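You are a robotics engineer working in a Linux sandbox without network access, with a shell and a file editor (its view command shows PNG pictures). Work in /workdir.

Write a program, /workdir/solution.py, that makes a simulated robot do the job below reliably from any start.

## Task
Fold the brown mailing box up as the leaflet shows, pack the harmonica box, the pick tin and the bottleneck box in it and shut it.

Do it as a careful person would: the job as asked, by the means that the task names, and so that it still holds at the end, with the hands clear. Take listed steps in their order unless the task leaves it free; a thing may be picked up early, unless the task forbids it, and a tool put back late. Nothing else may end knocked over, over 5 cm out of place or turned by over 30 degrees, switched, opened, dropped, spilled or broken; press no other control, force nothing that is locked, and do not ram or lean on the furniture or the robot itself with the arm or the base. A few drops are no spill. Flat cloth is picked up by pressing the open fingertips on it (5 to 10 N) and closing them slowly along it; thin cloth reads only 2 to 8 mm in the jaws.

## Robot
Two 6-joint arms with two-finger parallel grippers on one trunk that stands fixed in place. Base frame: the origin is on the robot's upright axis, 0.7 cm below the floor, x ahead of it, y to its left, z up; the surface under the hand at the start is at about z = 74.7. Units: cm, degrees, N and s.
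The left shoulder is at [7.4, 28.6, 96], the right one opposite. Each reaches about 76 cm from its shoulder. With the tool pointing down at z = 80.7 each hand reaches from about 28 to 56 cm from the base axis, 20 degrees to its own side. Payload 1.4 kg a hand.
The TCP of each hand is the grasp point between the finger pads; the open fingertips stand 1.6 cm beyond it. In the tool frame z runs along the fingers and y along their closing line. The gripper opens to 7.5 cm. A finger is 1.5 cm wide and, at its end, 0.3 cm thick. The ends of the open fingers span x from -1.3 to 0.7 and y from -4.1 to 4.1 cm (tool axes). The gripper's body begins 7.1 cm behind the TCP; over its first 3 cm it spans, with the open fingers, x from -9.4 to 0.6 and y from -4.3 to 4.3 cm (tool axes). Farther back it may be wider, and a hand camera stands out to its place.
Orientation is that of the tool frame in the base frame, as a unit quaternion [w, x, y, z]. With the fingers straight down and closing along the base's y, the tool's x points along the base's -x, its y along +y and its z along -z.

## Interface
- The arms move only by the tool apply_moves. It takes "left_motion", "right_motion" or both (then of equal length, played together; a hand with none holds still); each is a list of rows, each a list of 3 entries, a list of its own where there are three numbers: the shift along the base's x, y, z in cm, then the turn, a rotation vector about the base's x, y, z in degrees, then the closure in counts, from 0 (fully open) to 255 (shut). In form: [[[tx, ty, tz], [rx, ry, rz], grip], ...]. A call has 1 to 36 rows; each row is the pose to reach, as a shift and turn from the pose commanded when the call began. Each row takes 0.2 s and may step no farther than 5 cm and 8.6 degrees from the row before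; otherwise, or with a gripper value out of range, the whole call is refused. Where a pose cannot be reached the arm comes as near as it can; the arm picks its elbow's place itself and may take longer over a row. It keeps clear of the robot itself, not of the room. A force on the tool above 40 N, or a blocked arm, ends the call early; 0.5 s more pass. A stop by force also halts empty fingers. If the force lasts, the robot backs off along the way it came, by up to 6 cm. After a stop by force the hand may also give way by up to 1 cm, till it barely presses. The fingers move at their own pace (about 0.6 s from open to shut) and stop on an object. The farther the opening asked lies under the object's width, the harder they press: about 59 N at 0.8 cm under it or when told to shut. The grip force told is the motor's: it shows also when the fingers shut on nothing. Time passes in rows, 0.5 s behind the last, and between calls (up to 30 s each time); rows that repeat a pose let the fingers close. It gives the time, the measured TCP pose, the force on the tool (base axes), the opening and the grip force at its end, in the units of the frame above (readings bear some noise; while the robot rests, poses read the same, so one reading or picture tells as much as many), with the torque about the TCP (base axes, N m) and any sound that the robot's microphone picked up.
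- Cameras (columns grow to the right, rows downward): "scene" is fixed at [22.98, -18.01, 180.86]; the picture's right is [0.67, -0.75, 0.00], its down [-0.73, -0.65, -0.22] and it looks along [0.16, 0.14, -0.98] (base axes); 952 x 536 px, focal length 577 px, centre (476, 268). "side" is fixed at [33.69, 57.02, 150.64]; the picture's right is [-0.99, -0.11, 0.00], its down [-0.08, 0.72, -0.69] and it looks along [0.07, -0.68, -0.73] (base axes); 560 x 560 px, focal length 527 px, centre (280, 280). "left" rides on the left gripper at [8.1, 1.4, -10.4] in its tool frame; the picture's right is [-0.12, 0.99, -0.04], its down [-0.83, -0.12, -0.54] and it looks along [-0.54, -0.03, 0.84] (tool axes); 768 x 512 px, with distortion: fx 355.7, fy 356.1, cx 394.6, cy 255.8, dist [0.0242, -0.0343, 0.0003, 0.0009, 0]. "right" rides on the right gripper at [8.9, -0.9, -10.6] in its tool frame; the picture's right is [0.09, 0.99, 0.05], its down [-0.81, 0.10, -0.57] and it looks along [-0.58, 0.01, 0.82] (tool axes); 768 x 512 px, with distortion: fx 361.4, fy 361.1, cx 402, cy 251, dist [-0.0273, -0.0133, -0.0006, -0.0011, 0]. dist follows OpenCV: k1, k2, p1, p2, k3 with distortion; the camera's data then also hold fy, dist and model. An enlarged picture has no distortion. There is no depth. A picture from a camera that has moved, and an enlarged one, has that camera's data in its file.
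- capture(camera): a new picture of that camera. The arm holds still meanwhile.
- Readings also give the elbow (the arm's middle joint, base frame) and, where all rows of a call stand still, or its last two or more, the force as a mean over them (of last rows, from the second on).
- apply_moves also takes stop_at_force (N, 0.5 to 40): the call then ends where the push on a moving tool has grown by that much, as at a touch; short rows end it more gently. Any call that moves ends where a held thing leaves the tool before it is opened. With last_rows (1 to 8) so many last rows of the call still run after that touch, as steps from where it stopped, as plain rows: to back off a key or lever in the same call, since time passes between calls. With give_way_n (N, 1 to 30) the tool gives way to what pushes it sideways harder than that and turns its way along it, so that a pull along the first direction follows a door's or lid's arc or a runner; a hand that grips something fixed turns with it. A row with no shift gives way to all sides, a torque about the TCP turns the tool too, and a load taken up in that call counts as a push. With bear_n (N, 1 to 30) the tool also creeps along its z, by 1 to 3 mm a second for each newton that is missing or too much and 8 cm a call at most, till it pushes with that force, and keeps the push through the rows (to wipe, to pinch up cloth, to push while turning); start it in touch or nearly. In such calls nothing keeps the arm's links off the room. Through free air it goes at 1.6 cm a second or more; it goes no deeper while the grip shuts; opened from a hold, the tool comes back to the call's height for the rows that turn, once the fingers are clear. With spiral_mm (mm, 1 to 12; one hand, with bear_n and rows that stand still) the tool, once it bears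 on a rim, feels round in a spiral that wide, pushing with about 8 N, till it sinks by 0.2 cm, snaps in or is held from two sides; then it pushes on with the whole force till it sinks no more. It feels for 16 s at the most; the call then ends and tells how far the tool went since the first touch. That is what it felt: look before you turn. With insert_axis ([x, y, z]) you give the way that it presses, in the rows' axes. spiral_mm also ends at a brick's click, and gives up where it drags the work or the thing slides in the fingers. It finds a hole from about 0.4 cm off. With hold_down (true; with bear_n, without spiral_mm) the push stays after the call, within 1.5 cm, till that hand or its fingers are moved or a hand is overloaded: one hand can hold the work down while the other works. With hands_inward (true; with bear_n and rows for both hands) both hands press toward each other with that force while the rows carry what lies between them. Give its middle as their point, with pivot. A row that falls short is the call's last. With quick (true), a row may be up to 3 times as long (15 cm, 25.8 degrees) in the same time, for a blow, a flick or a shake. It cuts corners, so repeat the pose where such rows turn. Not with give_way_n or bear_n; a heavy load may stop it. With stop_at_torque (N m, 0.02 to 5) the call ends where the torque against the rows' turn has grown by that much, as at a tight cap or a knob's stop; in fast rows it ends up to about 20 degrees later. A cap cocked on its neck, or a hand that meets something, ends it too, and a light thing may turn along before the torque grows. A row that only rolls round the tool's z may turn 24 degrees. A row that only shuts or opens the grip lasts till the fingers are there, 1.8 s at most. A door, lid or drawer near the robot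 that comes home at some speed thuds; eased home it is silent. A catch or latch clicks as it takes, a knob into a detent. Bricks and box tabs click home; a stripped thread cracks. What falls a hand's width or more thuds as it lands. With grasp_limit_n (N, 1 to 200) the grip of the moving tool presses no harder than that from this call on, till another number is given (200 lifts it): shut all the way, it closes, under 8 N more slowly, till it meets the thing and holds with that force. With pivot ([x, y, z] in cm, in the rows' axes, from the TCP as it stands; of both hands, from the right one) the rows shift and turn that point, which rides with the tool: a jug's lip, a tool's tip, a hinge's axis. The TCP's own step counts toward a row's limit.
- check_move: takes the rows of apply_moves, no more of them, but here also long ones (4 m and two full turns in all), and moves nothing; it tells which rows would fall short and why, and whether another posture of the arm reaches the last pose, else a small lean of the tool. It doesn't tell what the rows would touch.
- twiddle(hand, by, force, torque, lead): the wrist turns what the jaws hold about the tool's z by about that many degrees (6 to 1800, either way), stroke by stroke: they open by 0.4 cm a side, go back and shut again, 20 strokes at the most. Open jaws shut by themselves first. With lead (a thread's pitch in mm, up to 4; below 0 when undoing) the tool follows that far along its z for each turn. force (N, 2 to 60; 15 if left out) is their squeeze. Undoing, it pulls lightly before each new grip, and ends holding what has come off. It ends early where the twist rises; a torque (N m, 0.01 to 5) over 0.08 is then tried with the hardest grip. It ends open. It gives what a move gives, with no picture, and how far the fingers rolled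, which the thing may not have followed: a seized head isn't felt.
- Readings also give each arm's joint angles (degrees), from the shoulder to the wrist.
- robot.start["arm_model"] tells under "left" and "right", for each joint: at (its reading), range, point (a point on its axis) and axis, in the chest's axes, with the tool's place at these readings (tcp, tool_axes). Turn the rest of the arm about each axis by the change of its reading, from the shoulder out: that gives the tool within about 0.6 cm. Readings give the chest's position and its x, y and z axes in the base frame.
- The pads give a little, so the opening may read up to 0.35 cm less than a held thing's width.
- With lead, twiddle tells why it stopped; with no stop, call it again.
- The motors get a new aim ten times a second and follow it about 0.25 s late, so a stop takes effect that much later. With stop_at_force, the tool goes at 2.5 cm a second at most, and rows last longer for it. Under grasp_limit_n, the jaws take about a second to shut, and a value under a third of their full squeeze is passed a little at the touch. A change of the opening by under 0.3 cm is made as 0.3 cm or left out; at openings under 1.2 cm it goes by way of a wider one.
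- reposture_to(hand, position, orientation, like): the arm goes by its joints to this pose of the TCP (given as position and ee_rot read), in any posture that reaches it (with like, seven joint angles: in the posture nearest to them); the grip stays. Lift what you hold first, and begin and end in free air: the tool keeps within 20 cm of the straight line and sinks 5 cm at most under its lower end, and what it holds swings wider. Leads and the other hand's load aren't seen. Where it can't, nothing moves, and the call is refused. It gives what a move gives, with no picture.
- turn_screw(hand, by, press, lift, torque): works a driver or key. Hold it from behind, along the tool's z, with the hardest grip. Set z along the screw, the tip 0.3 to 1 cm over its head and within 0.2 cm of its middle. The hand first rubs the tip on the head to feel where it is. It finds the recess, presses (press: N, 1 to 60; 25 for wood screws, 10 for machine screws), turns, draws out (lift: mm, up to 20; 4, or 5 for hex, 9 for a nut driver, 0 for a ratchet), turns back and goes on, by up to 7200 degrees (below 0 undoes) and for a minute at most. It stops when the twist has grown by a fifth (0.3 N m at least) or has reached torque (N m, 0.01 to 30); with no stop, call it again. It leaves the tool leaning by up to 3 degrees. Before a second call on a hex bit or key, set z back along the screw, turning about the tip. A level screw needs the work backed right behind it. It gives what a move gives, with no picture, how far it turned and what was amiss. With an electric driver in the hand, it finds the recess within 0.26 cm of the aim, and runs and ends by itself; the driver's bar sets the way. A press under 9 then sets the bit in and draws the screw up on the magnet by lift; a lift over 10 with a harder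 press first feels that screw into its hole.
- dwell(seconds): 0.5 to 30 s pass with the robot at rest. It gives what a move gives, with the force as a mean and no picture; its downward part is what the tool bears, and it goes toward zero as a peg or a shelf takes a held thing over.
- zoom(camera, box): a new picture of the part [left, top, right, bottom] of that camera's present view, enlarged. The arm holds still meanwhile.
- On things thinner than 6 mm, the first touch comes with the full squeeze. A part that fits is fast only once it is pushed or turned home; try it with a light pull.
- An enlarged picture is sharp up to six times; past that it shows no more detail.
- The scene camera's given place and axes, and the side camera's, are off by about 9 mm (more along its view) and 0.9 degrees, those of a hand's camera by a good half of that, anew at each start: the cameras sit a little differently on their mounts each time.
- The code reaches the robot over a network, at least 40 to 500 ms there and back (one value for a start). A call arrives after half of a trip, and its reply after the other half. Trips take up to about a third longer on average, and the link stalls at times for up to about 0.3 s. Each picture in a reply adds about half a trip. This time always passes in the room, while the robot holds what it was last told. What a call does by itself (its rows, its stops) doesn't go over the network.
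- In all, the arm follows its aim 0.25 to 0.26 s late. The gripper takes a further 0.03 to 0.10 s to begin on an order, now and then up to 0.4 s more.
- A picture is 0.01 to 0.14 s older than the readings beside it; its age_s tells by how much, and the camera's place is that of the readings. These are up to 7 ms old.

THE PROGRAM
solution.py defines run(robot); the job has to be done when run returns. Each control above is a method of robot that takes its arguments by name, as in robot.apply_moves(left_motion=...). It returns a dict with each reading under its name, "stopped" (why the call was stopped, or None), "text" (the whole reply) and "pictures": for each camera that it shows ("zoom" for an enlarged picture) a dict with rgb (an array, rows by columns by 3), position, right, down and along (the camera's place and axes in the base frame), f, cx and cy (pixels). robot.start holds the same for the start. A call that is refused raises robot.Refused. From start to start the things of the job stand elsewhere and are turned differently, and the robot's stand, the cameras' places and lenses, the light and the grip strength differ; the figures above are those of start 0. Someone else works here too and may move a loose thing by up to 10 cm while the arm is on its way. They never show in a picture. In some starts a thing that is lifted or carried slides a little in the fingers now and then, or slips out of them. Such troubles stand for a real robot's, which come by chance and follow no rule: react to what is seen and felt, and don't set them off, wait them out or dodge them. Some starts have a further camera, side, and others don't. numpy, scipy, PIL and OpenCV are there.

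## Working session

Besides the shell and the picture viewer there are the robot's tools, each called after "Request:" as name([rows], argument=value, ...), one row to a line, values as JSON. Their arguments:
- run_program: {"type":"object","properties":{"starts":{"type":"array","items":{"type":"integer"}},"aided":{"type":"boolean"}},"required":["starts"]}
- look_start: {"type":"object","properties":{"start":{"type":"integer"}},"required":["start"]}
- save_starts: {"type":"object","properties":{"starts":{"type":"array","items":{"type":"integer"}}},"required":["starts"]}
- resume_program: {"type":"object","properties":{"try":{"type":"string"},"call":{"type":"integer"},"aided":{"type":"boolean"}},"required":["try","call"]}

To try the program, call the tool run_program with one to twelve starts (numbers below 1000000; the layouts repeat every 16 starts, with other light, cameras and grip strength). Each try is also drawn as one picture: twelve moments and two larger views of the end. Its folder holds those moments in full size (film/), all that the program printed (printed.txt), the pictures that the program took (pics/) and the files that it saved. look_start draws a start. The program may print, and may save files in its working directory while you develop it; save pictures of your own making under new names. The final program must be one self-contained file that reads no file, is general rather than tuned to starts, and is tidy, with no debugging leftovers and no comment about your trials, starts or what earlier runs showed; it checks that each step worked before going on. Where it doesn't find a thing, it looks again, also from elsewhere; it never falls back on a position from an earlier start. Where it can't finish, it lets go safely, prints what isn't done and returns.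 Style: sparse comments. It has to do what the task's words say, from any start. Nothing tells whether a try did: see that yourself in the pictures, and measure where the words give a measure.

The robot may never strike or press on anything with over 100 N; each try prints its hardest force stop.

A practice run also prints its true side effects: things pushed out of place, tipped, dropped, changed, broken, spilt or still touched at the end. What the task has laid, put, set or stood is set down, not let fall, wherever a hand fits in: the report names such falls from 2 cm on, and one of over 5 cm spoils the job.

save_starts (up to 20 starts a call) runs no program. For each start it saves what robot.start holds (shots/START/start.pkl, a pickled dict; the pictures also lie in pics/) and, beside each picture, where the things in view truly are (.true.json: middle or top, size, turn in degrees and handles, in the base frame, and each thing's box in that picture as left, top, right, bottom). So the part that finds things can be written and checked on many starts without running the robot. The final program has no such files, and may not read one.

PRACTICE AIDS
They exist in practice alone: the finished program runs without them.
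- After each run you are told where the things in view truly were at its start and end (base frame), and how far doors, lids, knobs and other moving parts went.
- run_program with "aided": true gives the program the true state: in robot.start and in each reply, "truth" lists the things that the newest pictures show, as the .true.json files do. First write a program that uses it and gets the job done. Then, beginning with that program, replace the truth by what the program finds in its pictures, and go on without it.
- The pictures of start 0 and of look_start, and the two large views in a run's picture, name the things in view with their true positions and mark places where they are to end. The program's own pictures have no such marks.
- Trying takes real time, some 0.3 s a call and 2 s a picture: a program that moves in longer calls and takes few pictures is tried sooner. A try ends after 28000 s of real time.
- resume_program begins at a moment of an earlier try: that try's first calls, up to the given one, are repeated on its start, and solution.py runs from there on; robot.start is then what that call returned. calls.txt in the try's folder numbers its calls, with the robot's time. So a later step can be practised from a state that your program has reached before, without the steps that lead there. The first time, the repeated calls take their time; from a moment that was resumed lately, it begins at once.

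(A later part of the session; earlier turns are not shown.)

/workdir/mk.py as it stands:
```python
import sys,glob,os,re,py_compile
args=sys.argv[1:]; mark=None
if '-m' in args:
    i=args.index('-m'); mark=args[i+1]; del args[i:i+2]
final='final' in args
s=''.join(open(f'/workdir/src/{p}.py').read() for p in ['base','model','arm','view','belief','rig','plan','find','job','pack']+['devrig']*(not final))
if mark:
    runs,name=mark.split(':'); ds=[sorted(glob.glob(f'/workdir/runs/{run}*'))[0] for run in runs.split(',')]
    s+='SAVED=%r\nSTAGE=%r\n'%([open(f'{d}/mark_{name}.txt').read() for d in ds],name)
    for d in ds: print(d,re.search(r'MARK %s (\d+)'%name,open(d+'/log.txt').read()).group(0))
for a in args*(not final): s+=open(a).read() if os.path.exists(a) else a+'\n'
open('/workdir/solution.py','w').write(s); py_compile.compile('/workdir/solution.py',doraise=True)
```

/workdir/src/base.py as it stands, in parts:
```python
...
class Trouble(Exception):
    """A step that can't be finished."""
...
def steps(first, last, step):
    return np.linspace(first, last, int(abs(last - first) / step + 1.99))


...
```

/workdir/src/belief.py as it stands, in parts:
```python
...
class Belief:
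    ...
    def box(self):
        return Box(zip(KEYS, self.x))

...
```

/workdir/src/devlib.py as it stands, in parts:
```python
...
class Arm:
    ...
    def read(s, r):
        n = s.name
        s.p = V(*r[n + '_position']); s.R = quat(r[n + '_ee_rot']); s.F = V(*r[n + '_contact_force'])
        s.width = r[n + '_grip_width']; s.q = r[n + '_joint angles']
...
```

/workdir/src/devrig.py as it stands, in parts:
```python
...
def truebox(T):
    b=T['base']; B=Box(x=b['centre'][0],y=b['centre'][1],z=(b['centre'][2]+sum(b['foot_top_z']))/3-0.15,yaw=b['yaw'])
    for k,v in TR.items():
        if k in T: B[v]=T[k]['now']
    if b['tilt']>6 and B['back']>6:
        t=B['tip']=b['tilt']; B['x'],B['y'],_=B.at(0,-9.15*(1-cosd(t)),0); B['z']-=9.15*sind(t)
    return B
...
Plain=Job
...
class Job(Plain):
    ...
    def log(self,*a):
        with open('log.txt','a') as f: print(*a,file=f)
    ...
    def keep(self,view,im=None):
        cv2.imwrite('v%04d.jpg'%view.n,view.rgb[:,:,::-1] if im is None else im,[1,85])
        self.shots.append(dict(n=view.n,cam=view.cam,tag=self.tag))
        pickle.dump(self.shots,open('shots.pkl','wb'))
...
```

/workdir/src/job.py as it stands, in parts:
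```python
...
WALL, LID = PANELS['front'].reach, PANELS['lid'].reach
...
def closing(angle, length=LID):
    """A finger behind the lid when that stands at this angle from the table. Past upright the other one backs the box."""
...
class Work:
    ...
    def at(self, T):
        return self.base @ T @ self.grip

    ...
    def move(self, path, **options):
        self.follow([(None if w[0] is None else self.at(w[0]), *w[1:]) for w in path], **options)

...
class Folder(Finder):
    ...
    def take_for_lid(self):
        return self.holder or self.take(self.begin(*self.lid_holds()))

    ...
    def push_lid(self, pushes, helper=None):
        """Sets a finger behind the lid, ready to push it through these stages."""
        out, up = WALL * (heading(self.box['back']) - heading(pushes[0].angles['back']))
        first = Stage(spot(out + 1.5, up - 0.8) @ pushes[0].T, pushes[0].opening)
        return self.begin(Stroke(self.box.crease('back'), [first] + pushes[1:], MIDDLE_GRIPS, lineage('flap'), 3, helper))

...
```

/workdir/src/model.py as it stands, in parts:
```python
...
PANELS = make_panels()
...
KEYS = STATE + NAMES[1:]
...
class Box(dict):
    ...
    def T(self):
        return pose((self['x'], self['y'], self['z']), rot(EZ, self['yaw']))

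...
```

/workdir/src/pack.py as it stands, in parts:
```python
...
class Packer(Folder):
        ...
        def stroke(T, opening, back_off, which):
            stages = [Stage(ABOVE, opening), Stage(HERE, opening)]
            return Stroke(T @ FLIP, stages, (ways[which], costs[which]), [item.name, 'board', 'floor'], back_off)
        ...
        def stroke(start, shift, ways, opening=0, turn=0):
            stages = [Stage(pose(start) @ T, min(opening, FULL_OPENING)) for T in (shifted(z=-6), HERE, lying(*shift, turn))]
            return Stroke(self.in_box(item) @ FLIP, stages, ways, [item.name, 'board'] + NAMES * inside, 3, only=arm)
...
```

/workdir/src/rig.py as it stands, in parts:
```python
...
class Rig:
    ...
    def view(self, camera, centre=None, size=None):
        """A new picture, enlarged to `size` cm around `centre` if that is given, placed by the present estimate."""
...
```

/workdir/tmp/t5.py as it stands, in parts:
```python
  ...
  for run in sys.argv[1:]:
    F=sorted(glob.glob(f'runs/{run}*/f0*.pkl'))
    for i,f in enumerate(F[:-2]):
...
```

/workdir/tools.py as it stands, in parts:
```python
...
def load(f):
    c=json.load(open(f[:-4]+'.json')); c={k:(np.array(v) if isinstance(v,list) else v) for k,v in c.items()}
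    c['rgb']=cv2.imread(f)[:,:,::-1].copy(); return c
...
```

```bash
cd /workdir && cat src/view.py
```

```text
# ---------------------------------------------------------------- pictures

class View:
    """A picture with its camera. `shift` (turn in degrees about `pivot`, then cm) corrects the camera's place."""

    def __init__(self, pic):
        self.rgb = np.asarray(pic['rgb'])
        self.h, self.w = self.rgb.shape[:2]
        u, _, vt = np.linalg.svd(np.column_stack([pic['right'], pic['down'], pic['along']]))
        self.R0, self.p0 = u @ vt, V(*pic['position'])
        self.f = V(pic['f'], pic.get('fy') or pic['f'])
        self.c = V(pic['cx'], pic['cy']) - 0.5
        self.dist = np.zeros(5) if pic.get('dist') is None else V(*pic['dist'])
        self.pivot = self.p0
        self.free = np.ones((self.h, self.w), np.uint8)
        self.place(np.zeros(6))
        log = np.log(cv2.GaussianBlur(self.rgb.astype(np.float32), (0, 0), 0.7) + 12)
        self.tones = log @ np.float32([[1 / 3, 1.4, 0.5], [1 / 3, -1.4, 0.5], [1 / 3, 0, -1.0]])

    def place(self, shift):
        self.shift = shift
        turn = from_rotvec(shift[:3])
        self.R, self.p = turn @ self.R0, self.pivot + turn @ (self.p0 - self.pivot) + shift[3:]

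    def project(self, P):
        d = (np.asarray(P, float) - self.p) @ self.R
        z = np.maximum(d[..., 2], 0.05)
        x, y = d[..., 0] / z, d[..., 1] / z
        k1, k2, p1, p2, k3 = self.dist
        r = np.minimum(x * x + y * y, 1.1 * ((self.c / self.f) ** 2).sum())
        s = 1 + r * (k1 + r * (k2 + r * k3))
        xc, yc = np.clip(x, -2, 2), np.clip(y, -2, 2)
        return self.c + self.f * np.stack([x * s + 2 * p1 * xc * yc + p2 * (r + 2 * xc * xc),
                                           y * s + 2 * p2 * xc * yc + p1 * (r + 2 * yc * yc)], -1)

    def rays(self, uv):
        xy = cv2.undistortPoints(((np.reshape(uv, (-1, 1, 2)) - self.c) / self.f), np.eye(3), self.dist)[:, 0]
        d = np.column_stack([xy, np.ones(len(xy))]) @ self.R.T
        return d / np.linalg.norm(d, axis=1)[:, None]

    def on_level(self, uv, z):
        d = self.rays(uv)
        return self.p + d * ((z - self.p[2]) / d[:, 2:])

    def sample(self, image, uv):
        uv = uv.astype(np.float32)
        return cv2.remap(image, uv[..., 0], uv[..., 1], cv2.INTER_LINEAR, borderMode=cv2.BORDER_REPLICATE)

    def hide(self, points, margin=0.0):
        depth = (points - self.p) @ self.R[:, 2]
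        if depth.max() > 1.5:
            hull = cv2.convexHull(np.clip(self.project(points[depth > 1]), -5000, 5000).astype(np.int32))
            cv2.fillConvexPoly(self.free, hull, 0)
            cv2.polylines(self.free, [hull], True, 0, int(min(2 * margin * self.f[0] / depth.max() + 3, 400)))

    def shows(self, uv):
        u, v = np.rint(np.clip(uv[..., 0], 0, self.w - 1)).astype(int), np.rint(np.clip(uv[..., 1], 0, self.h - 1)).astype(int)
        return (u > 2) & (u < self.w - 3) & (v > 2) & (v < self.h - 3) & (self.free[v, u] > 0)


class EdgeLines:
    """For each border sample of the box in a view: the picture's edges near it, and how it moves with the unknowns."""

    def __init__(self, view, box, basis, width):
        k, P, along, out, face = box.edges(view.p)
        uv = view.project(P)
        D = np.stack([view.project(P + 0.01 * e) - uv for e in np.eye(3)], -1) / 0.01
        t = np.einsum('nij,nj->ni', D, along)
        scale = view.f[0] / np.maximum((P - view.p) @ view.R[:, 2], 1)
        keep = view.shows(uv) & (np.linalg.norm(t, axis=1) > 0.2 * scale) & ((P - view.p) @ view.R[:, 2] > 2)
        k, P, out, face, uv, D, t, scale = (a[keep] for a in (k, P, out, face, uv, D, t, scale))
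        self.k, self.uv = k, uv
        self.weight = np.minimum(np.linalg.norm(t, axis=1) / scale, 1) * np.where(EDGE_CREASE[k] > 0, 0.4, 1.0)
        t = t / np.linalg.norm(t, axis=1)[:, None]
        n = t[:, ::-1] * [1, -1]
        n = n * np.where(np.einsum('ni,nij,nj->n', n, D, out) < 0, -1, 1)[:, None]
        self.n = n
        g = np.einsum('ni,nij->nj', n, D)
        self.J = np.hstack([np.einsum('nj,njk->nk', g, box.jacobian(k, P)),
                            -np.radians(np.cross(P - view.pivot - view.shift[3:], g)), -g]) @ basis
        self.sigma = np.hypot(0.6, scale * np.where(EDGE_CREASE[k] > 0, 0.09, 0.04))
        apart = (uv - uv[:, None]) / scale[:, None, None]
        together = (abs(dot(apart, n[:, None])) < 0.2) & (abs(dot(apart, t[:, None])) < 0.3) & (abs(t @ t.T) > 0.95)
        self.weight /= np.maximum(together @ self.weight, 1)
        self.spread = np.linalg.norm(self.J, axis=1) * width
        self.at, self.strength = np.zeros((len(k), 6)), np.zeros((len(k), 6))
        if not len(k):
            return
        reach = int(np.clip(np.max(2.5 * self.spread + 3 * self.sigma), 8, 90))
        steps = np.arange(-reach - 3, reach + 4)
        grid = uv[:, None] + steps[None, :, None] * n[:, None]
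        side = (np.clip(0.12 * scale, 1, 2.5)[:, None] * t)[:, None]
        profile = sum(view.sample(view.tones, grid + j * side) for j in range(-2, 3)) / 5
        step = (profile[:, 4:] + profile[:, 3:-1] - profile[:, 1:-3] - profile[:, :-4]) / 2
        size = np.linalg.norm(step, axis=2)
        # A cut is darker than the face beside it, unless it looks up; then either of its borders may show.
        cut, upward = (EDGE_CREASE[k] == 0)[:, None] * -2 * HALF_CARD * dot(g, face)[:, None], out[:, 2:] > 0.6
        size[(cut > 1) & ~upward & (step[:, :, 0] > 0)] *= 0.15
        a, b, c = size[:, :-2], size[:, 1:-1], size[:, 2:]
        peak = (b >= a) & (b > c) & view.shows(grid[:, 3:-3])
        floor = 0.03 + 2 * np.percentile(size, 35, axis=1)[:, None]
        strength = np.where(peak, b ** 3 / (b ** 3 + floor ** 3), 0)
        at = steps[3:-3] + np.clip(0.5 * (a - c) / np.minimum(a - 2 * b + c, -1e-6), -0.5, 0.5)
        at, strength = np.hstack([at, at - cut]), np.hstack([strength, 0.7 * strength * (upward & (cut > 1))])
        rank = strength * np.exp(-0.5 * (at / (2 * self.spread + 4 * self.sigma)[:, None]) ** 2)
        best = np.argsort(-rank, 1)[:, :6]
        self.at, self.strength = np.take_along_axis(at, best, 1), np.take_along_axis(strength, best, 1)


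CLUTTER, SEEN = 0.12, 0.45


def settle(lines, x, x0, blurs):
    """Robust least squares on edge candidates, from blurred to sharp; unknowns are in units of their doubt."""
    J, at, strength, sigma, weight = lines.J, lines.at, lines.strength, lines.sigma, lines.weight
    for blur in blurs:
        s = np.hypot(sigma, blur)
        r = at - (J @ x)[:, None]
        like = strength * np.exp(-0.5 * (r / s[:, None]) ** 2)
        share = like / (like.sum(1) + CLUTTER)[:, None] * (0.35 * weight / s ** 2)[:, None]
        H = (J * share.sum(1)[:, None]).T @ J + np.eye(len(x))
        x = x + np.linalg.solve(H, J.T @ (share * r).sum(1) - (x - x0))
    like = (strength * np.exp(-0.5 * ((at - (J @ x)[:, None]) / s[:, None]) ** 2)).max(1)
    return x, H, like, 0.35 * weight @ np.log((1 + like / CLUTTER) / 3) - 0.5 * (x - x0) @ (x - x0)
```

```bash
cd /workdir; cat refit.py | cut -c1-240; cat pics.py | cut -c1-200; cat > b1.py <<'E'
import pickle,sys,glob,numpy as np
exec(''.join(open(f'/workdir/src/{p}.py').read() for p in ['base','model','arm','view','belief','rig','plan','find','job','pack','devrig']))
d=sorted(glob.glob('runs/'+sys.argv[1]+'*'))[0]
for f in sorted(glob.glob(d+'/f0*.pkl')):
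    n=int(f[-8:-4])
    if not int(sys.argv[2])<=n<=int(sys.argv[3]): continue
    r=pickle.load(open(f,'rb')); x,C=r['before']; T=truebox(r['truth'])
    print(n,r['tag'],[v['view']['cam'][:2] for v in r['views']],'%.2f'%r['s'],'before:',' '.join('%s %.1f±%.1f(%.1f)'%(k,x[KEYS.index(k)],C[KEYS.index(k),KEYS.index(k)]**.5,T[k]) for k in ['tip','back','lid','flap','wing+','wing-']))
E
./py b1.py 115_start9619 300 330
```

```text
from u import *
d=getp(sys.argv[1],'f%04d'%int(sys.argv[2])); T=truebox(d['truth']); print({k:round(v,1) for k,v in T.items() if abs(v)>3})
for odds,guess in d['a'][0] if d['a'] else [(0,{})]:
    b=Belief(); b.x[:],b.C=d['before'][0].copy(),d['before'][1].copy()
    for k,(v,s) in guess.items(): b.expect(k,v,s)
    fits=[b.absorb(v) for v in d['views']]
    print(odds,{k:round(v[0],1) for k,v in guess.items()},[(round(f.score),round(f.support,2),f.good) for f in fits],{k:round(b.box[k],1) for k in guess})
"""contact sheet of a run's own scene zooms: RUN from to [cols] [size]"""
import sys,glob,json
import numpy as np
from PIL import Image,ImageDraw
d=sorted(glob.glob(f'/workdir/runs/{sys.argv[1]}*'))[0]; a,b=int(sys.argv[2]),int(sys.argv[3])
c=int(sys.argv[4]) if len(sys.argv)>4 else 6; s=int(sys.argv[5]) if len(sys.argv)>5 else 1560//c
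fs=[f for f in sorted(glob.glob(d+'/pics/*_zoom.png')) if a<=int(f.split('/')[-1][:3])<=b]
def pos(f):
    j=json.load(open(f[:-3]+'json')); return j.get('position')
fs=[f for f in fs if pos(f)[2]>140]
p0=json.load(open(sorted(glob.glob(d+'/pics/*_scene.json'))[0]))['position']
fs=[f for f in fs if np.allclose(pos(f),p0,atol=1)]
o=Image.new('RGB',(c*s,((len(fs)+c-1)//c)*s))
for k,f in enumerate(fs):
    im=Image.open(f).convert('RGB').resize((s,s)); ImageDraw.Draw(im).text((4,4),f.split('/')[-1][:3],fill='blue'); o.paste(im,((k%c)*s,(k//c)*s))
o.save('/workdir/tmp/v.png'); print(len(fs))
301 lift_back ['sc', 'si', 'le'] 0.79 before: tip -0.1±0.1(0.0) back -0.1±0.1(18.9) lid -0.0±0.1(0.0) flap -0.0±0.1(0.0) wing+ 0.0±0.1(0.1) wing- -0.0±0.1(0.1)
303 raise_back ['ri'] 0.69 before: tip -0.1±0.1(0.0) back 18.2±0.2(18.9) lid -0.0±0.1(-1.0) flap -0.0±0.1(0.1) wing+ 0.0±0.1(0.1) wing- 0.0±0.1(0.6)
313 raise_back ['sc', 'si', 'ri'] 0.76 before: tip -0.1±0.1(0.0) back 18.1±1.5(18.9) lid -0.0±0.1(-0.4) flap -0.0±0.1(1.4) wing+ 0.0±0.1(0.1) wing- 0.0±0.1(0.6)
319 lay_lid ['sc', 'si', 'le'] 0.77 before: tip -0.1±0.1(45.0) back 36.5±1.6(45.5) lid 0.1±0.5(-0.4) flap 0.0±0.1(1.4) wing+ -0.0±0.1(0.1) wing- 0.0±0.1(0.6)
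321 break_crease FL ['ri'] 0.72 before: tip 45.1±0.2(45.0) back 45.7±0.8(45.5) lid -0.4±1.2(-0.4) flap 0.0±0.1(1.4) wing+ -0.0±0.1(0.1) wing- 0.0±0.1(0.5)
330 break_crease FL ['sc', 'si', 'ri'] 0.93 before: tip 45.1±1.5(45.0) back 45.0±1.6(45.5) lid 0.6±0.9(-0.1) flap 0.0±0.1(15.9) wing+ -0.0±0.1(0.1) wing- 0.0±0.1(0.5)
```

```bash
cd /workdir && grep -n "BE" runs/115_start9619/log.txt | tail -4; cat > p_rb.py <<'E'
def _rb(self):
    self.take_for_lid()
    start, length = self.box['back'] + self.box['lid'], LID + PANELS['flap'].reach
    work = self.push_lid([closing(a, length) for a in steps(start, 98, 18)])
    self.log('grip',work.grip.round(2).tolist())
    work.move([(work.stroke.stages[0].T,)], step=2)
    for a in steps(start, 98, 8):
        work.move([(closing(a, length).T,)], step=2)
        self.keep(self.view(work.arm.name)); self.keep(self.view('scene',self.box.at(0,14,10),50))
        T=truebox(self.truth); self.log(round(a),{k:round(T[k]) for k in('back','lid','flap','tip','back ear+','back ear-')},sorted(self.fresh&{'back','lid','flap'}),(inv(self.box.T)@work.arm.pose)[:3,3].round(1),(inv(self.box.T)@work.arm.aim)[:3,3].round(1))
    raise Trouble('stop')
Plain.raise_back=_rb
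E
python3 mk.py -m 115_start9619:fold_front "UNTIL='fold_back'" p_rb.py
```

```text
21:[212] fold_ear BE+: BE+=89
22:   set fold_ear BE- 0.26 left
23:[230] fold_ear BE-: BE-=90
/workdir/runs/115_start9619 MARK fold_front 289
```

Request:
resume_program(try="115_start9619", call=289, aided=true)

```text
start 9619: the program ran to its end; ended at 683 s after 57 calls; force stops 0; side effects: none; picture: runs/116_start9619/film.png
truly, at the start (base frame, cm): brown mailing box middle [27.4, 21.3, 73.4], turned -179.0 degrees; harmonica box middle [50.4, -8.1, 75.3], turned 7.0 degrees; brown mailing box inside top [27.4, 21.1, 73.6], turned -179.0 degrees; pick tin middle [50.8, 0.4, 75.4], turned 170.0 degrees; bottleneck box middle [52.4, 7.9, 75.6], turned 130.0 degrees; teal band t-shirt middle [27.7, -44.7, 76.4], its own corners (two of the hem, then the upper outer ends) [[19.8, -45.3, 73.4], [27.0, -44.3, 73.4], [32.8, -54.4, 73.4], [22.0, -37.1, 73.4]], the middle of its top edge [36.1, -46.7, 73.8], 20% lying open; brown mailing box left side middle [38.6, 21.4, 73.4], turned to 0.0 degrees (shut 90.0, open 0.0); brown mailing box front wall middle [27.2, 33.0, 73.4], turned to -0.0 degrees (shut 90.0, open 0.0); brown mailing box left front ear middle [38.4, 33.2, 73.4], turned to -0.0 degrees (shut 90.0, open 0.0); brown mailing box wall top middle [27.2, 35.9, 73.4], turned to -0.0 degrees (shut 90.0, open 0.0); folded teal t-shirt middle [53.8, -47.1, 76.2]; brown mailing box inner wall middle [27.1, 38.7, 73.4], turned to 0.0 degrees (shut 90.0, open 0.0); brown mailing box back wall middle [27.5, 9.5, 73.4], turned to -0.0 degrees (shut 90.0, open 0.0); brown mailing box right side middle [16.1, 21.1, 73.4], turned to 0.0 degrees (shut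 90.0, open 0.0); folded teal t-shirt middle [53.6, -46.3, 74.2]; brown mailing box left back ear middle [38.7, 9.7, 73.4], turned to 0.0 degrees (shut 90.0, open 0.0)
truly, at the end (base frame, cm): brown mailing box middle [35.0, 12.0, 73.4], turned 167.0 degrees; harmonica box middle [50.4, -8.1, 75.3], turned 7.0 degrees; brown mailing box inside top [35.0, 11.8, 73.6], turned 167.0 degrees; pick tin middle [50.8, 0.3, 75.4], turned 170.0 degrees; bottleneck box middle [52.4, 7.9, 75.6], turned 130.0 degrees; teal band t-shirt middle [27.7, -44.7, 76.4], its own corners (two of the hem, then the upper outer ends) [[19.8, -45.3, 73.4], [27.0, -44.3, 73.4], [32.8, -54.4, 73.4], [22.0, -37.1, 73.4]], the middle of its top edge [36.1, -46.7, 73.8], 20% lying open; brown mailing box lid flap middle [28.1, -18.8, 83.4], turned to 1.3 degrees (shut 90.0, open 0.0); brown mailing box right front ear middle [31.3, 21.9, 76.0], turned to 89.6 degrees (shut 90.0, open 0.0); folded teal t-shirt middle [53.8, -47.1, 76.2]; folded teal t-shirt middle [53.6, -46.3, 74.2]; brown mailing box wall top middle [36.9, 20.6, 78.6], turned to 80.2 degrees (shut 90.0, open 0.0)
truly, parts that move: brown mailing box left side turns from 90 (shut) to 0 (open) degrees: 0 at the start, 0 to 140.9 on the way, 88.9 at the end; brown mailing box front wall turns from 90 (shut) to 0 (open) degrees: -0 at the start, -0 to 93.8 on the way, 89.5 at the end; brown mailing box left front ear turns from 90 (shut) to 0 (open) degrees: -0 at the start, -13 to 131.4 on the way, 89.6 at the end; brown mailing box wall top turns from 90 (shut) to 0 (open) degrees: -0 at the start, -0 to 97.2 on the way, 80.2 at the end; brown mailing box inner wall turns from 90 (shut) to 0 (open) degrees: 0 at the start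, 0 to 106.9 on the way, 98.9 at the end; brown mailing box back wall turns from 90 (shut) to 0 (open) degrees: -0 at the start, -2.5 to 50.2 on the way, 25.4 at the end; brown mailing box right side turns from 90 (shut) to 0 (open) degrees: 0 at the start, 0 to 137.3 on the way, 88.8 at the end; brown mailing box left back ear turns from 90 (shut) to 0 (open) degrees: 0 at the start, -13 to 151.6 on the way, 89.4 at the end
Not done: fold up the back wall, fold the wings and the flap, pack the three things, shut the lid (stop).
```

```bash
cd /workdir && cat runs/116_start9619/log.txt | cut -c1-200; cat > vs.py <<'E'
import cv2,numpy as np,glob,sys
d=sorted(glob.glob(f'/workdir/runs/{sys.argv[1]}*'))[0]; c=int(sys.argv[2]); W=1500//c
fs=[d+'/v%04d.jpg'%int(n) for n in sys.argv[3:]]
ims=[]
for f in fs:
    im=cv2.resize(cv2.imread(f),(W,W*3//4)); cv2.putText(im,f[-8:-4],(5,20),0,0.6,(255,0,0),2); ims.append(im)
ims+=[0*ims[0]]*(-len(ims)%c)
cv2.imwrite('/workdir/tmp/v.png',np.vstack([np.hstack(ims[i:i+c]) for i in range(0,len(ims),c)]))
E
ls runs/116_start9619/v*.jpg | sed 's/.*v0//' | tr '\n' ' '
```

```text
cameras scene side
[301] lift_back: ERR(-0.5 -0.0 +0.0 +0) I=100 B=19
grip [[-0.94, -0.0, -0.34, 0.0], [0.0, -1.0, 0.0, 0.0], [-0.34, -0.0, 0.94, 0.0], [0.0, 0.0, 0.0, 1.0]]
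18 {'back': 19, 'lid': -1, 'flap': 0, 'tip': 0, 'back ear+': 88, 'back ear-': 89} ['flap', 'lid'] [ 0.1 33.8  6.4] [ 0.  33.5  6.5]
26 {'back': 19, 'lid': 1, 'flap': 0, 'tip': 0, 'back ear+': 88, 'back ear-': 89} ['flap', 'lid'] [ 0.2 32.5  9.6] [ 0.  32.3  9.8]
34 {'back': 19, 'lid': 3, 'flap': 0, 'tip': 0, 'back ear+': 88, 'back ear-': 89} ['flap', 'lid'] [ 0.1 30.8 12.6] [ 0.  30.6 12.9]
42 {'back': 19, 'lid': 5, 'flap': 0, 'tip': 0, 'back ear+': 88, 'back ear-': 89} ['flap', 'lid'] [ 0.1 28.7 15.5] [ 0.  28.5 15.7]
50 {'back': 19, 'lid': 7, 'flap': 0, 'tip': 0, 'back ear+': 88, 'back ear-': 89} ['flap', 'lid'] [ 0.1 26.2 18. ] [ 0.  26.  18.2]
58 {'back': 19, 'lid': 10, 'flap': 1, 'tip': 0, 'back ear+': 88, 'back ear-': 89} ['flap', 'lid'] [ 0.1 23.2 19.8] [ 0.  23.  19.9]
66 {'back': 19, 'lid': 11, 'flap': 1, 'tip': 0, 'back ear+': 88, 'back ear-': 89} ['flap', 'lid'] [ 0.1 19.8 21.3] [ 0.  19.7 21.2]
74 {'back': 19, 'lid': 11, 'flap': 1, 'tip': 0, 'back ear+': 88, 'back ear-': 89} ['flap', 'lid'] [ 0.1 16.7 21.9] [ 0.  16.5 21.9]
82 {'back': 19, 'lid': 11, 'flap': 1, 'tip': 0, 'back ear+': 88, 'back ear-': 89} ['flap', 'lid'] [ 0.1 13.6 22.2] [ 0.  13.3 22.2]
90 {'back': 19, 'lid': 11, 'flap': 1, 'tip': 0, 'back ear+': 88, 'back ear-': 89} ['flap', 'lid'] [ 0.1 10.4 22.2] [ 0.  10.2 22. ]
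98 {'back': 19, 'lid': 11, 'flap': 1, 'tip': 0, 'back ear+': 88, 'back ear-': 89} ['flap', 'lid'] [ 0.1  7.2 22.1] [ 0.   7.3 21.3]
TROUBLE raise_back Trouble('stop')
293.jpg 299.jpg 300.jpg 301.jpg 303.jpg 308.jpg 309.jpg 311.jpg 312.jpg 314.jpg 315.jpg 317.jpg 318.jpg 320.jpg 321.jpg 323.jpg 324.jpg 326.jpg 327.jpg 329.jpg 330.jpg 332.jpg 333.jpg 335.jpg 336.jpg 338.jpg 339.jpg 
```

```bash
cd /workdir && python3 vs.py 4 308 314 320 323 309 315 321 324 326 329 327 330
```

```text
Traceback (most recent call last):
  File "/workdir/vs.py", line 2, in <module>
    d=sorted(glob.glob(f'/workdir/runs/{sys.argv[1]}*'))[0]; c=int(sys.argv[2]); W=1500//c
      ~~~~~~~~~~~~~~~~~~~~~~~~~~~~~~~~~~~~~~~~~~~~~~~~~~^^^
IndexError: list index out of range
```

View /workdir/tmp/v.png

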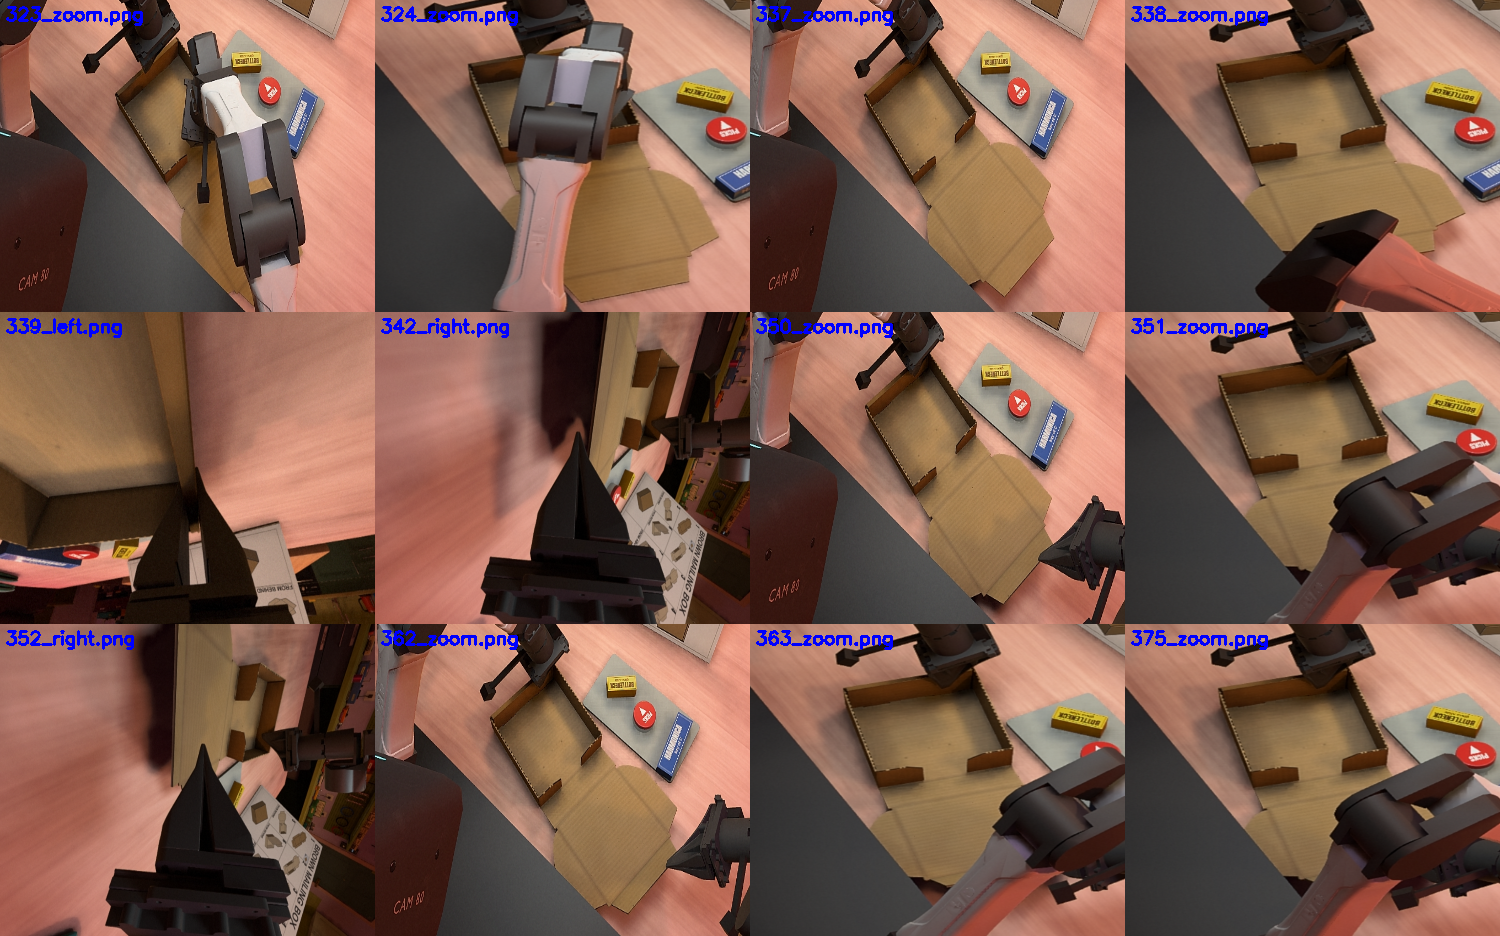

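```bash
cd /workdir && python3 vs.py 116 4 308 314 320 323 309 315 321 324 326 329 327 330
```

```text
(no output)
```

View /workdir/tmp/v.png

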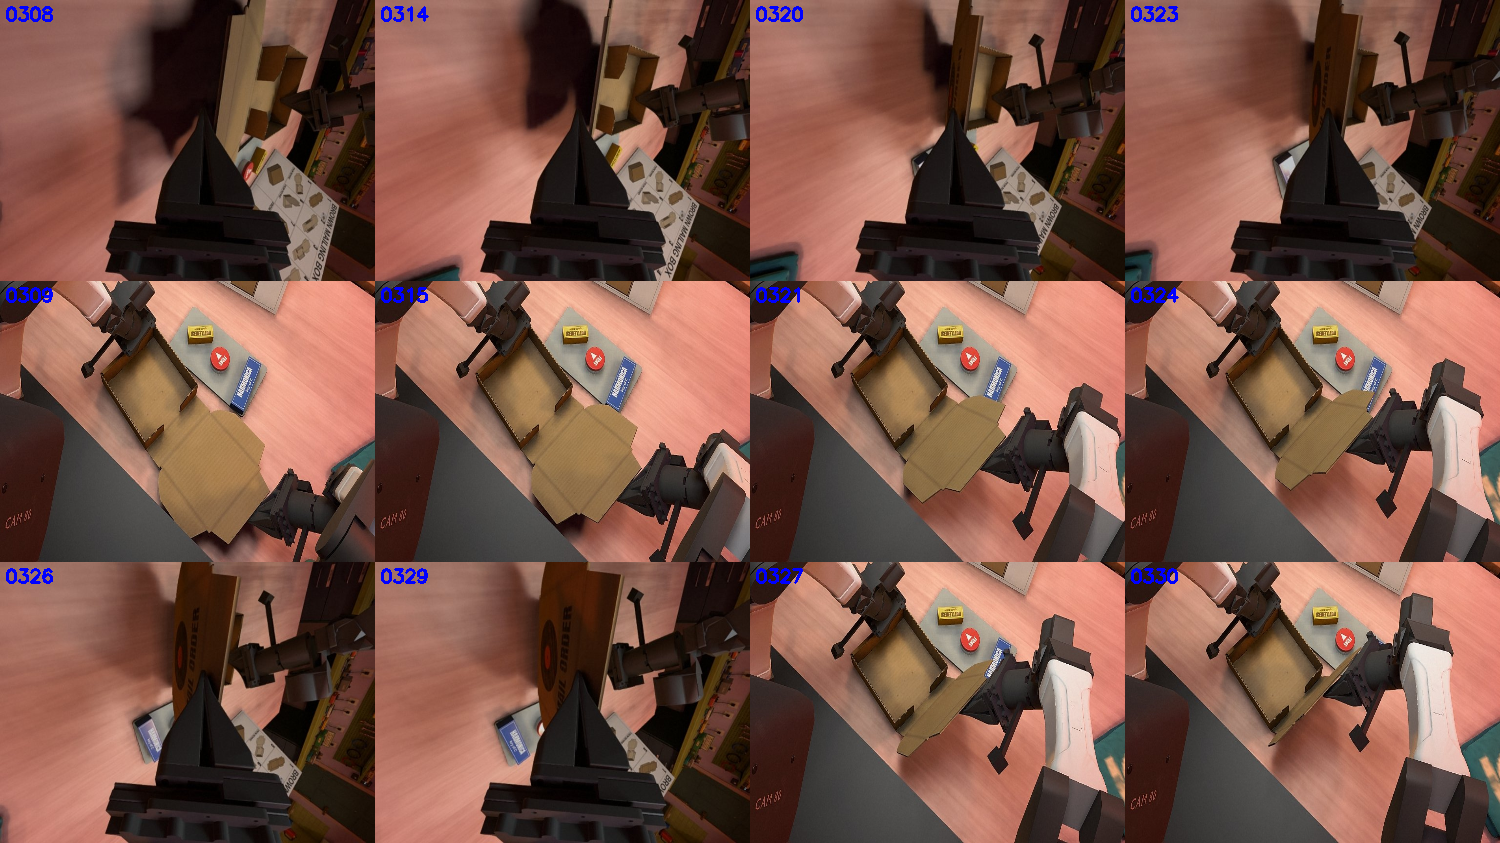

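```bash
cd /workdir && python3 vs.py 116 2 309 327 333 339; grep "raise_back" runs/116_start9619/long.txt | cut -c1-150; cat src/arm.py | sed -n 1,190p | grep -n "class Posture" 
```

```text
[302] raise_back: ERR(-0.5 -0.0 +0.0 +0)  | L[-2.3 -8.8 1.8] F[-1 1 1] w0.9 | R[-1.1 37.1 7.9] F[0 1 2] w0.0
[304] raise_back: ERR(-0.7 -0.3 -0.1 -0)  | L[-2.3 -8.8 1.8] F[-0 1 1] w0.9 | R[-0.9 36.9 7.7] F[1 -1 1] w0.0
[305] raise_back: ERR(-0.7 -0.3 -0.1 -0)  | L[-2.3 -8.8 1.8] F[-1 0 1] w0.9 | R[-1.0 36.9 7.7] F[3 -2 1] w0.0
[306] raise_back: ERR(-0.7 -0.3 -0.1 -0)  | L[-2.3 -8.8 1.8] F[-1 0 0] w0.9 | R[-0.1 35.2 5.8] F[-1 3 1] w0.0
[307] raise_back: ERR(-0.7 -0.4 -0.1 -0)  | L[-2.3 -8.9 1.8] F[-0 0 0] w0.9 | R[0.1 33.8 6.4] F[-0 1 -1] w0.0
[310] raise_back: ERR(-0.7 -0.4 -0.1 -0) L=1 | L[-2.3 -8.9 1.8] F[0 1 1] w0.9 | R[0.2 32.5 9.6] F[0 1 -2] w0.0
[313] raise_back: ERR(-0.7 -0.4 -0.1 -0) L=3 | L[-2.3 -8.9 1.8] F[-1 -0 2] w0.9 | R[0.1 30.8 12.6] F[-1 0 -1] w0.0
[316] raise_back: ERR(-0.7 -0.4 -0.1 -0) L=5 | L[-2.3 -8.9 1.8] F[-1 -0 2] w0.9 | R[0.1 28.7 15.5] F[0 0 -1] w0.0
[319] raise_back: ERR(-0.7 -0.4 -0.1 -0) L=7 | L[-2.3 -8.9 1.8] F[1 0 1] w0.9 | R[0.1 26.2 18.0] F[-3 1 -2] w0.0
[322] raise_back: ERR(-0.7 -0.4 -0.1 -0) L=10 | L[-2.3 -8.9 1.8] F[-0 -1 0] w0.9 | R[0.1 23.2 19.8] F[2 2 -2] w0.0
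[325] raise_back: ERR(-0.7 -0.4 -0.1 -0)  | L[-2.3 -8.9 1.8] F[-0 0 1] w0.9
[328] raise_back: ERR(-0.7 -0.4 -0.1 -0)  | L[-2.3 -8.9 1.8] F[-1 1 1] w0.9
[331] raise_back: ERR(-0.7 -0.4 -0.1 -0)  | L[-2.3 -8.9 1.8] F[-1 1 0] w0.9
[334] raise_back: ERR(-0.7 -0.4 -0.1 -0)  | L[-2.3 -8.9 1.8] F[0 0 0] w0.9
[337] raise_back: ERR(-0.7 -0.4 -0.1 -0)  | L[-2.3 -8.9 1.8] F[-1 0 1] w0.9
[340] raise_back: ERR(-0.7 -0.4 -0.1 -0)  | L[-2.3 -8.9 1.8] F[-0 1 0] w0.9
[341] raise_back: ERR(-0.8 -0.3 -0.1 -1) B=25 | L[-2.3 -8.9 1.8] F[-1 0 2] w0.9
[342] raise_back: ERR(-0.8 -0.3 -0.1 -0)  | L[-2.4 -8.9 1.8] F[2 0 1] w0.9
[343] raise_back: ERR(-0.8 -0.3 -0.1 -0)  | L[-2.4 -8.9 1.8] F[1 0 1] w0.9
[344] raise_back: ERR(-0.8 -0.3 -0.1 -0)  | L[-2.5 -8.8 1.8] F[-0 0 1] w3.4
[345] raise_back: ERR(-0.8 -0.3 -0.1 -0)  | L[0.0 -8.9 7.0] F[-2 1 -3] w3.4
[346] raise_back: ERR(-0.8 -0.3 -0.1 -0) 
36:class Posture:
```

View /workdir/tmp/v.png

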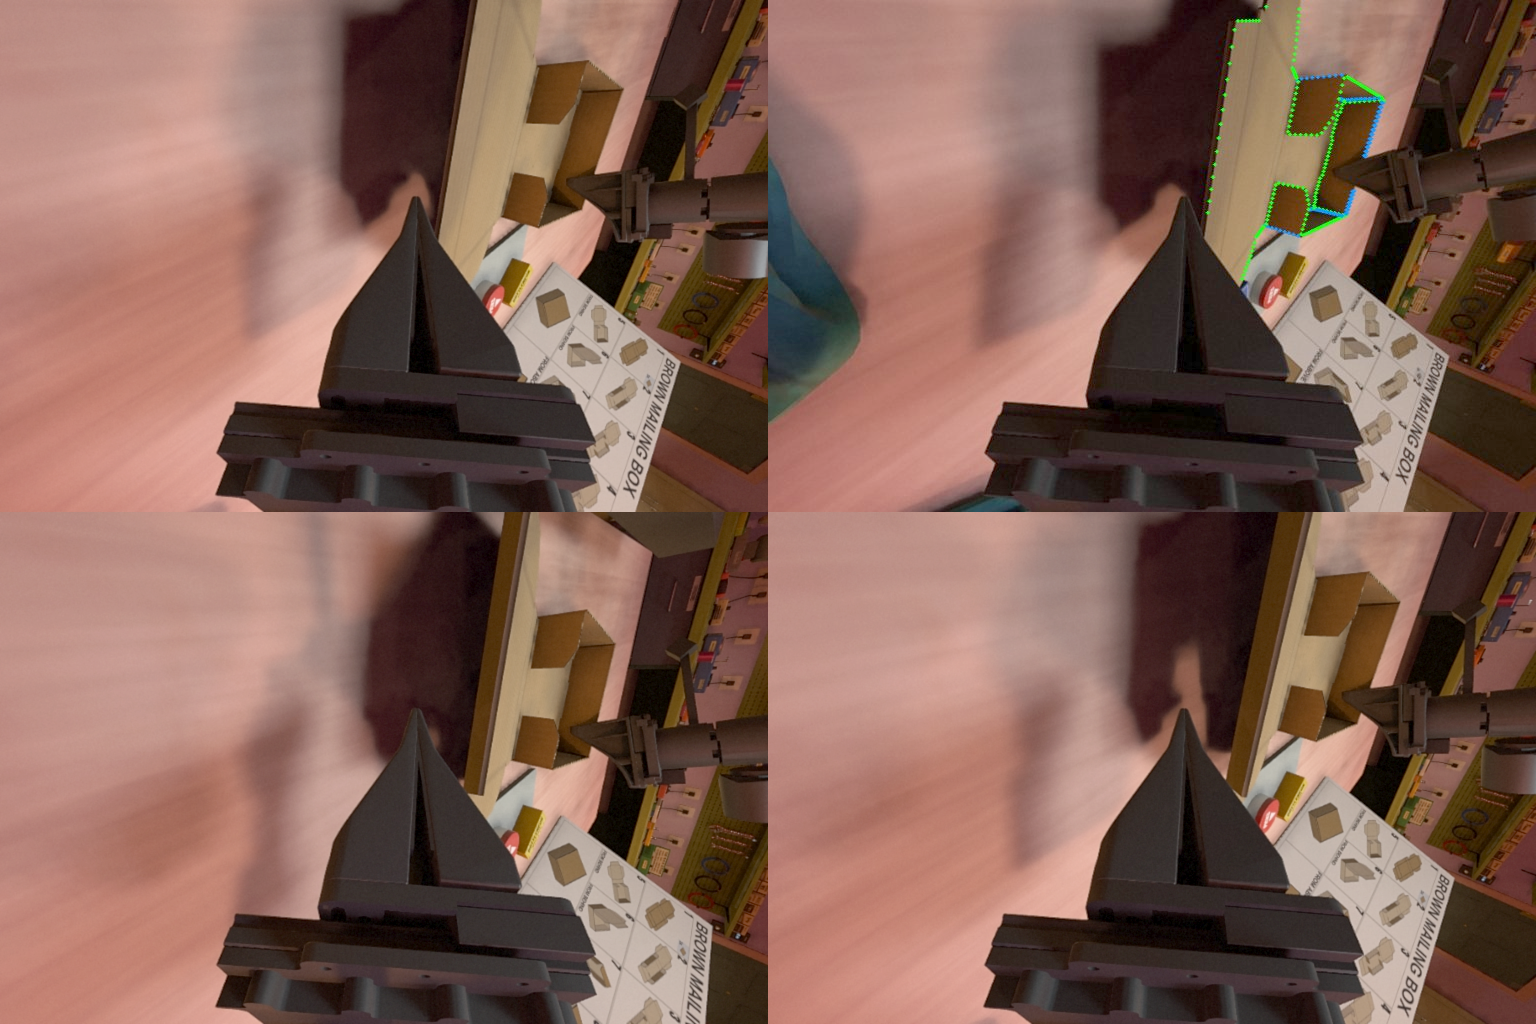

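```bash
cd /workdir && python3 - <<'E'
import cv2,numpy as np,glob
a='runs/114_start9619/pics/%d_right.png'
fs=[a%342,'runs/116_start9619/v0303.jpg',a%355,a%367]
ims=[cv2.imread(f) for f in fs]
ims=[np.uint8(255*(i/255.)**0.7) for i in ims]
cv2.imwrite('tmp/v.png',np.vstack([np.hstack(ims[:2]),np.hstack(ims[2:])]))
E
for n in 342 352 355 367; do cat runs/114_start9619/pics/${n}_right.json | cut -c1-150; echo; done; ls runs/116_start9619/pics | grep right.json | head -3; cat $(ls runs/116_start9619/pics/*right.json | sed -n 2p) | cut -c1-150
```

```text
{"position": [21.81, -29.28, 90.13], "right": [0.142, 0.6709, 0.7279], "down": [0.8158, -0.4958, 0.2977], "along": [0.5607, 0.5515, -0.6176], "f": 296

{"position": [22.79, -26.22, 95.23], "right": [0.1507, 0.6809, 0.7167], "down": [0.8298, -0.4812, 0.2827], "along": [0.5373, 0.5521, -0.6375], "f": 29

{"position": [24.79, -30.59, 88.78], "right": [0.1423, 0.6724, 0.7264], "down": [0.8961, -0.3992, 0.194], "along": [0.4204, 0.6233, -0.6594], "f": 296

{"position": [22.13, -29.69, 89.29], "right": [0.1374, 0.6752, 0.7247], "down": [0.8167, -0.4912, 0.3029], "along": [0.5604, 0.5502, -0.6189], "f": 29

348_right.json
353_right.json
356_right.json
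{"position": [21.55, -30.16, 88.75], "right": [0.1348, 0.6828, 0.7181], "down": [0.8269, -0.4768, 0.2981], "along": [0.5459, 0.5536, -0.6289], "f": 29
```

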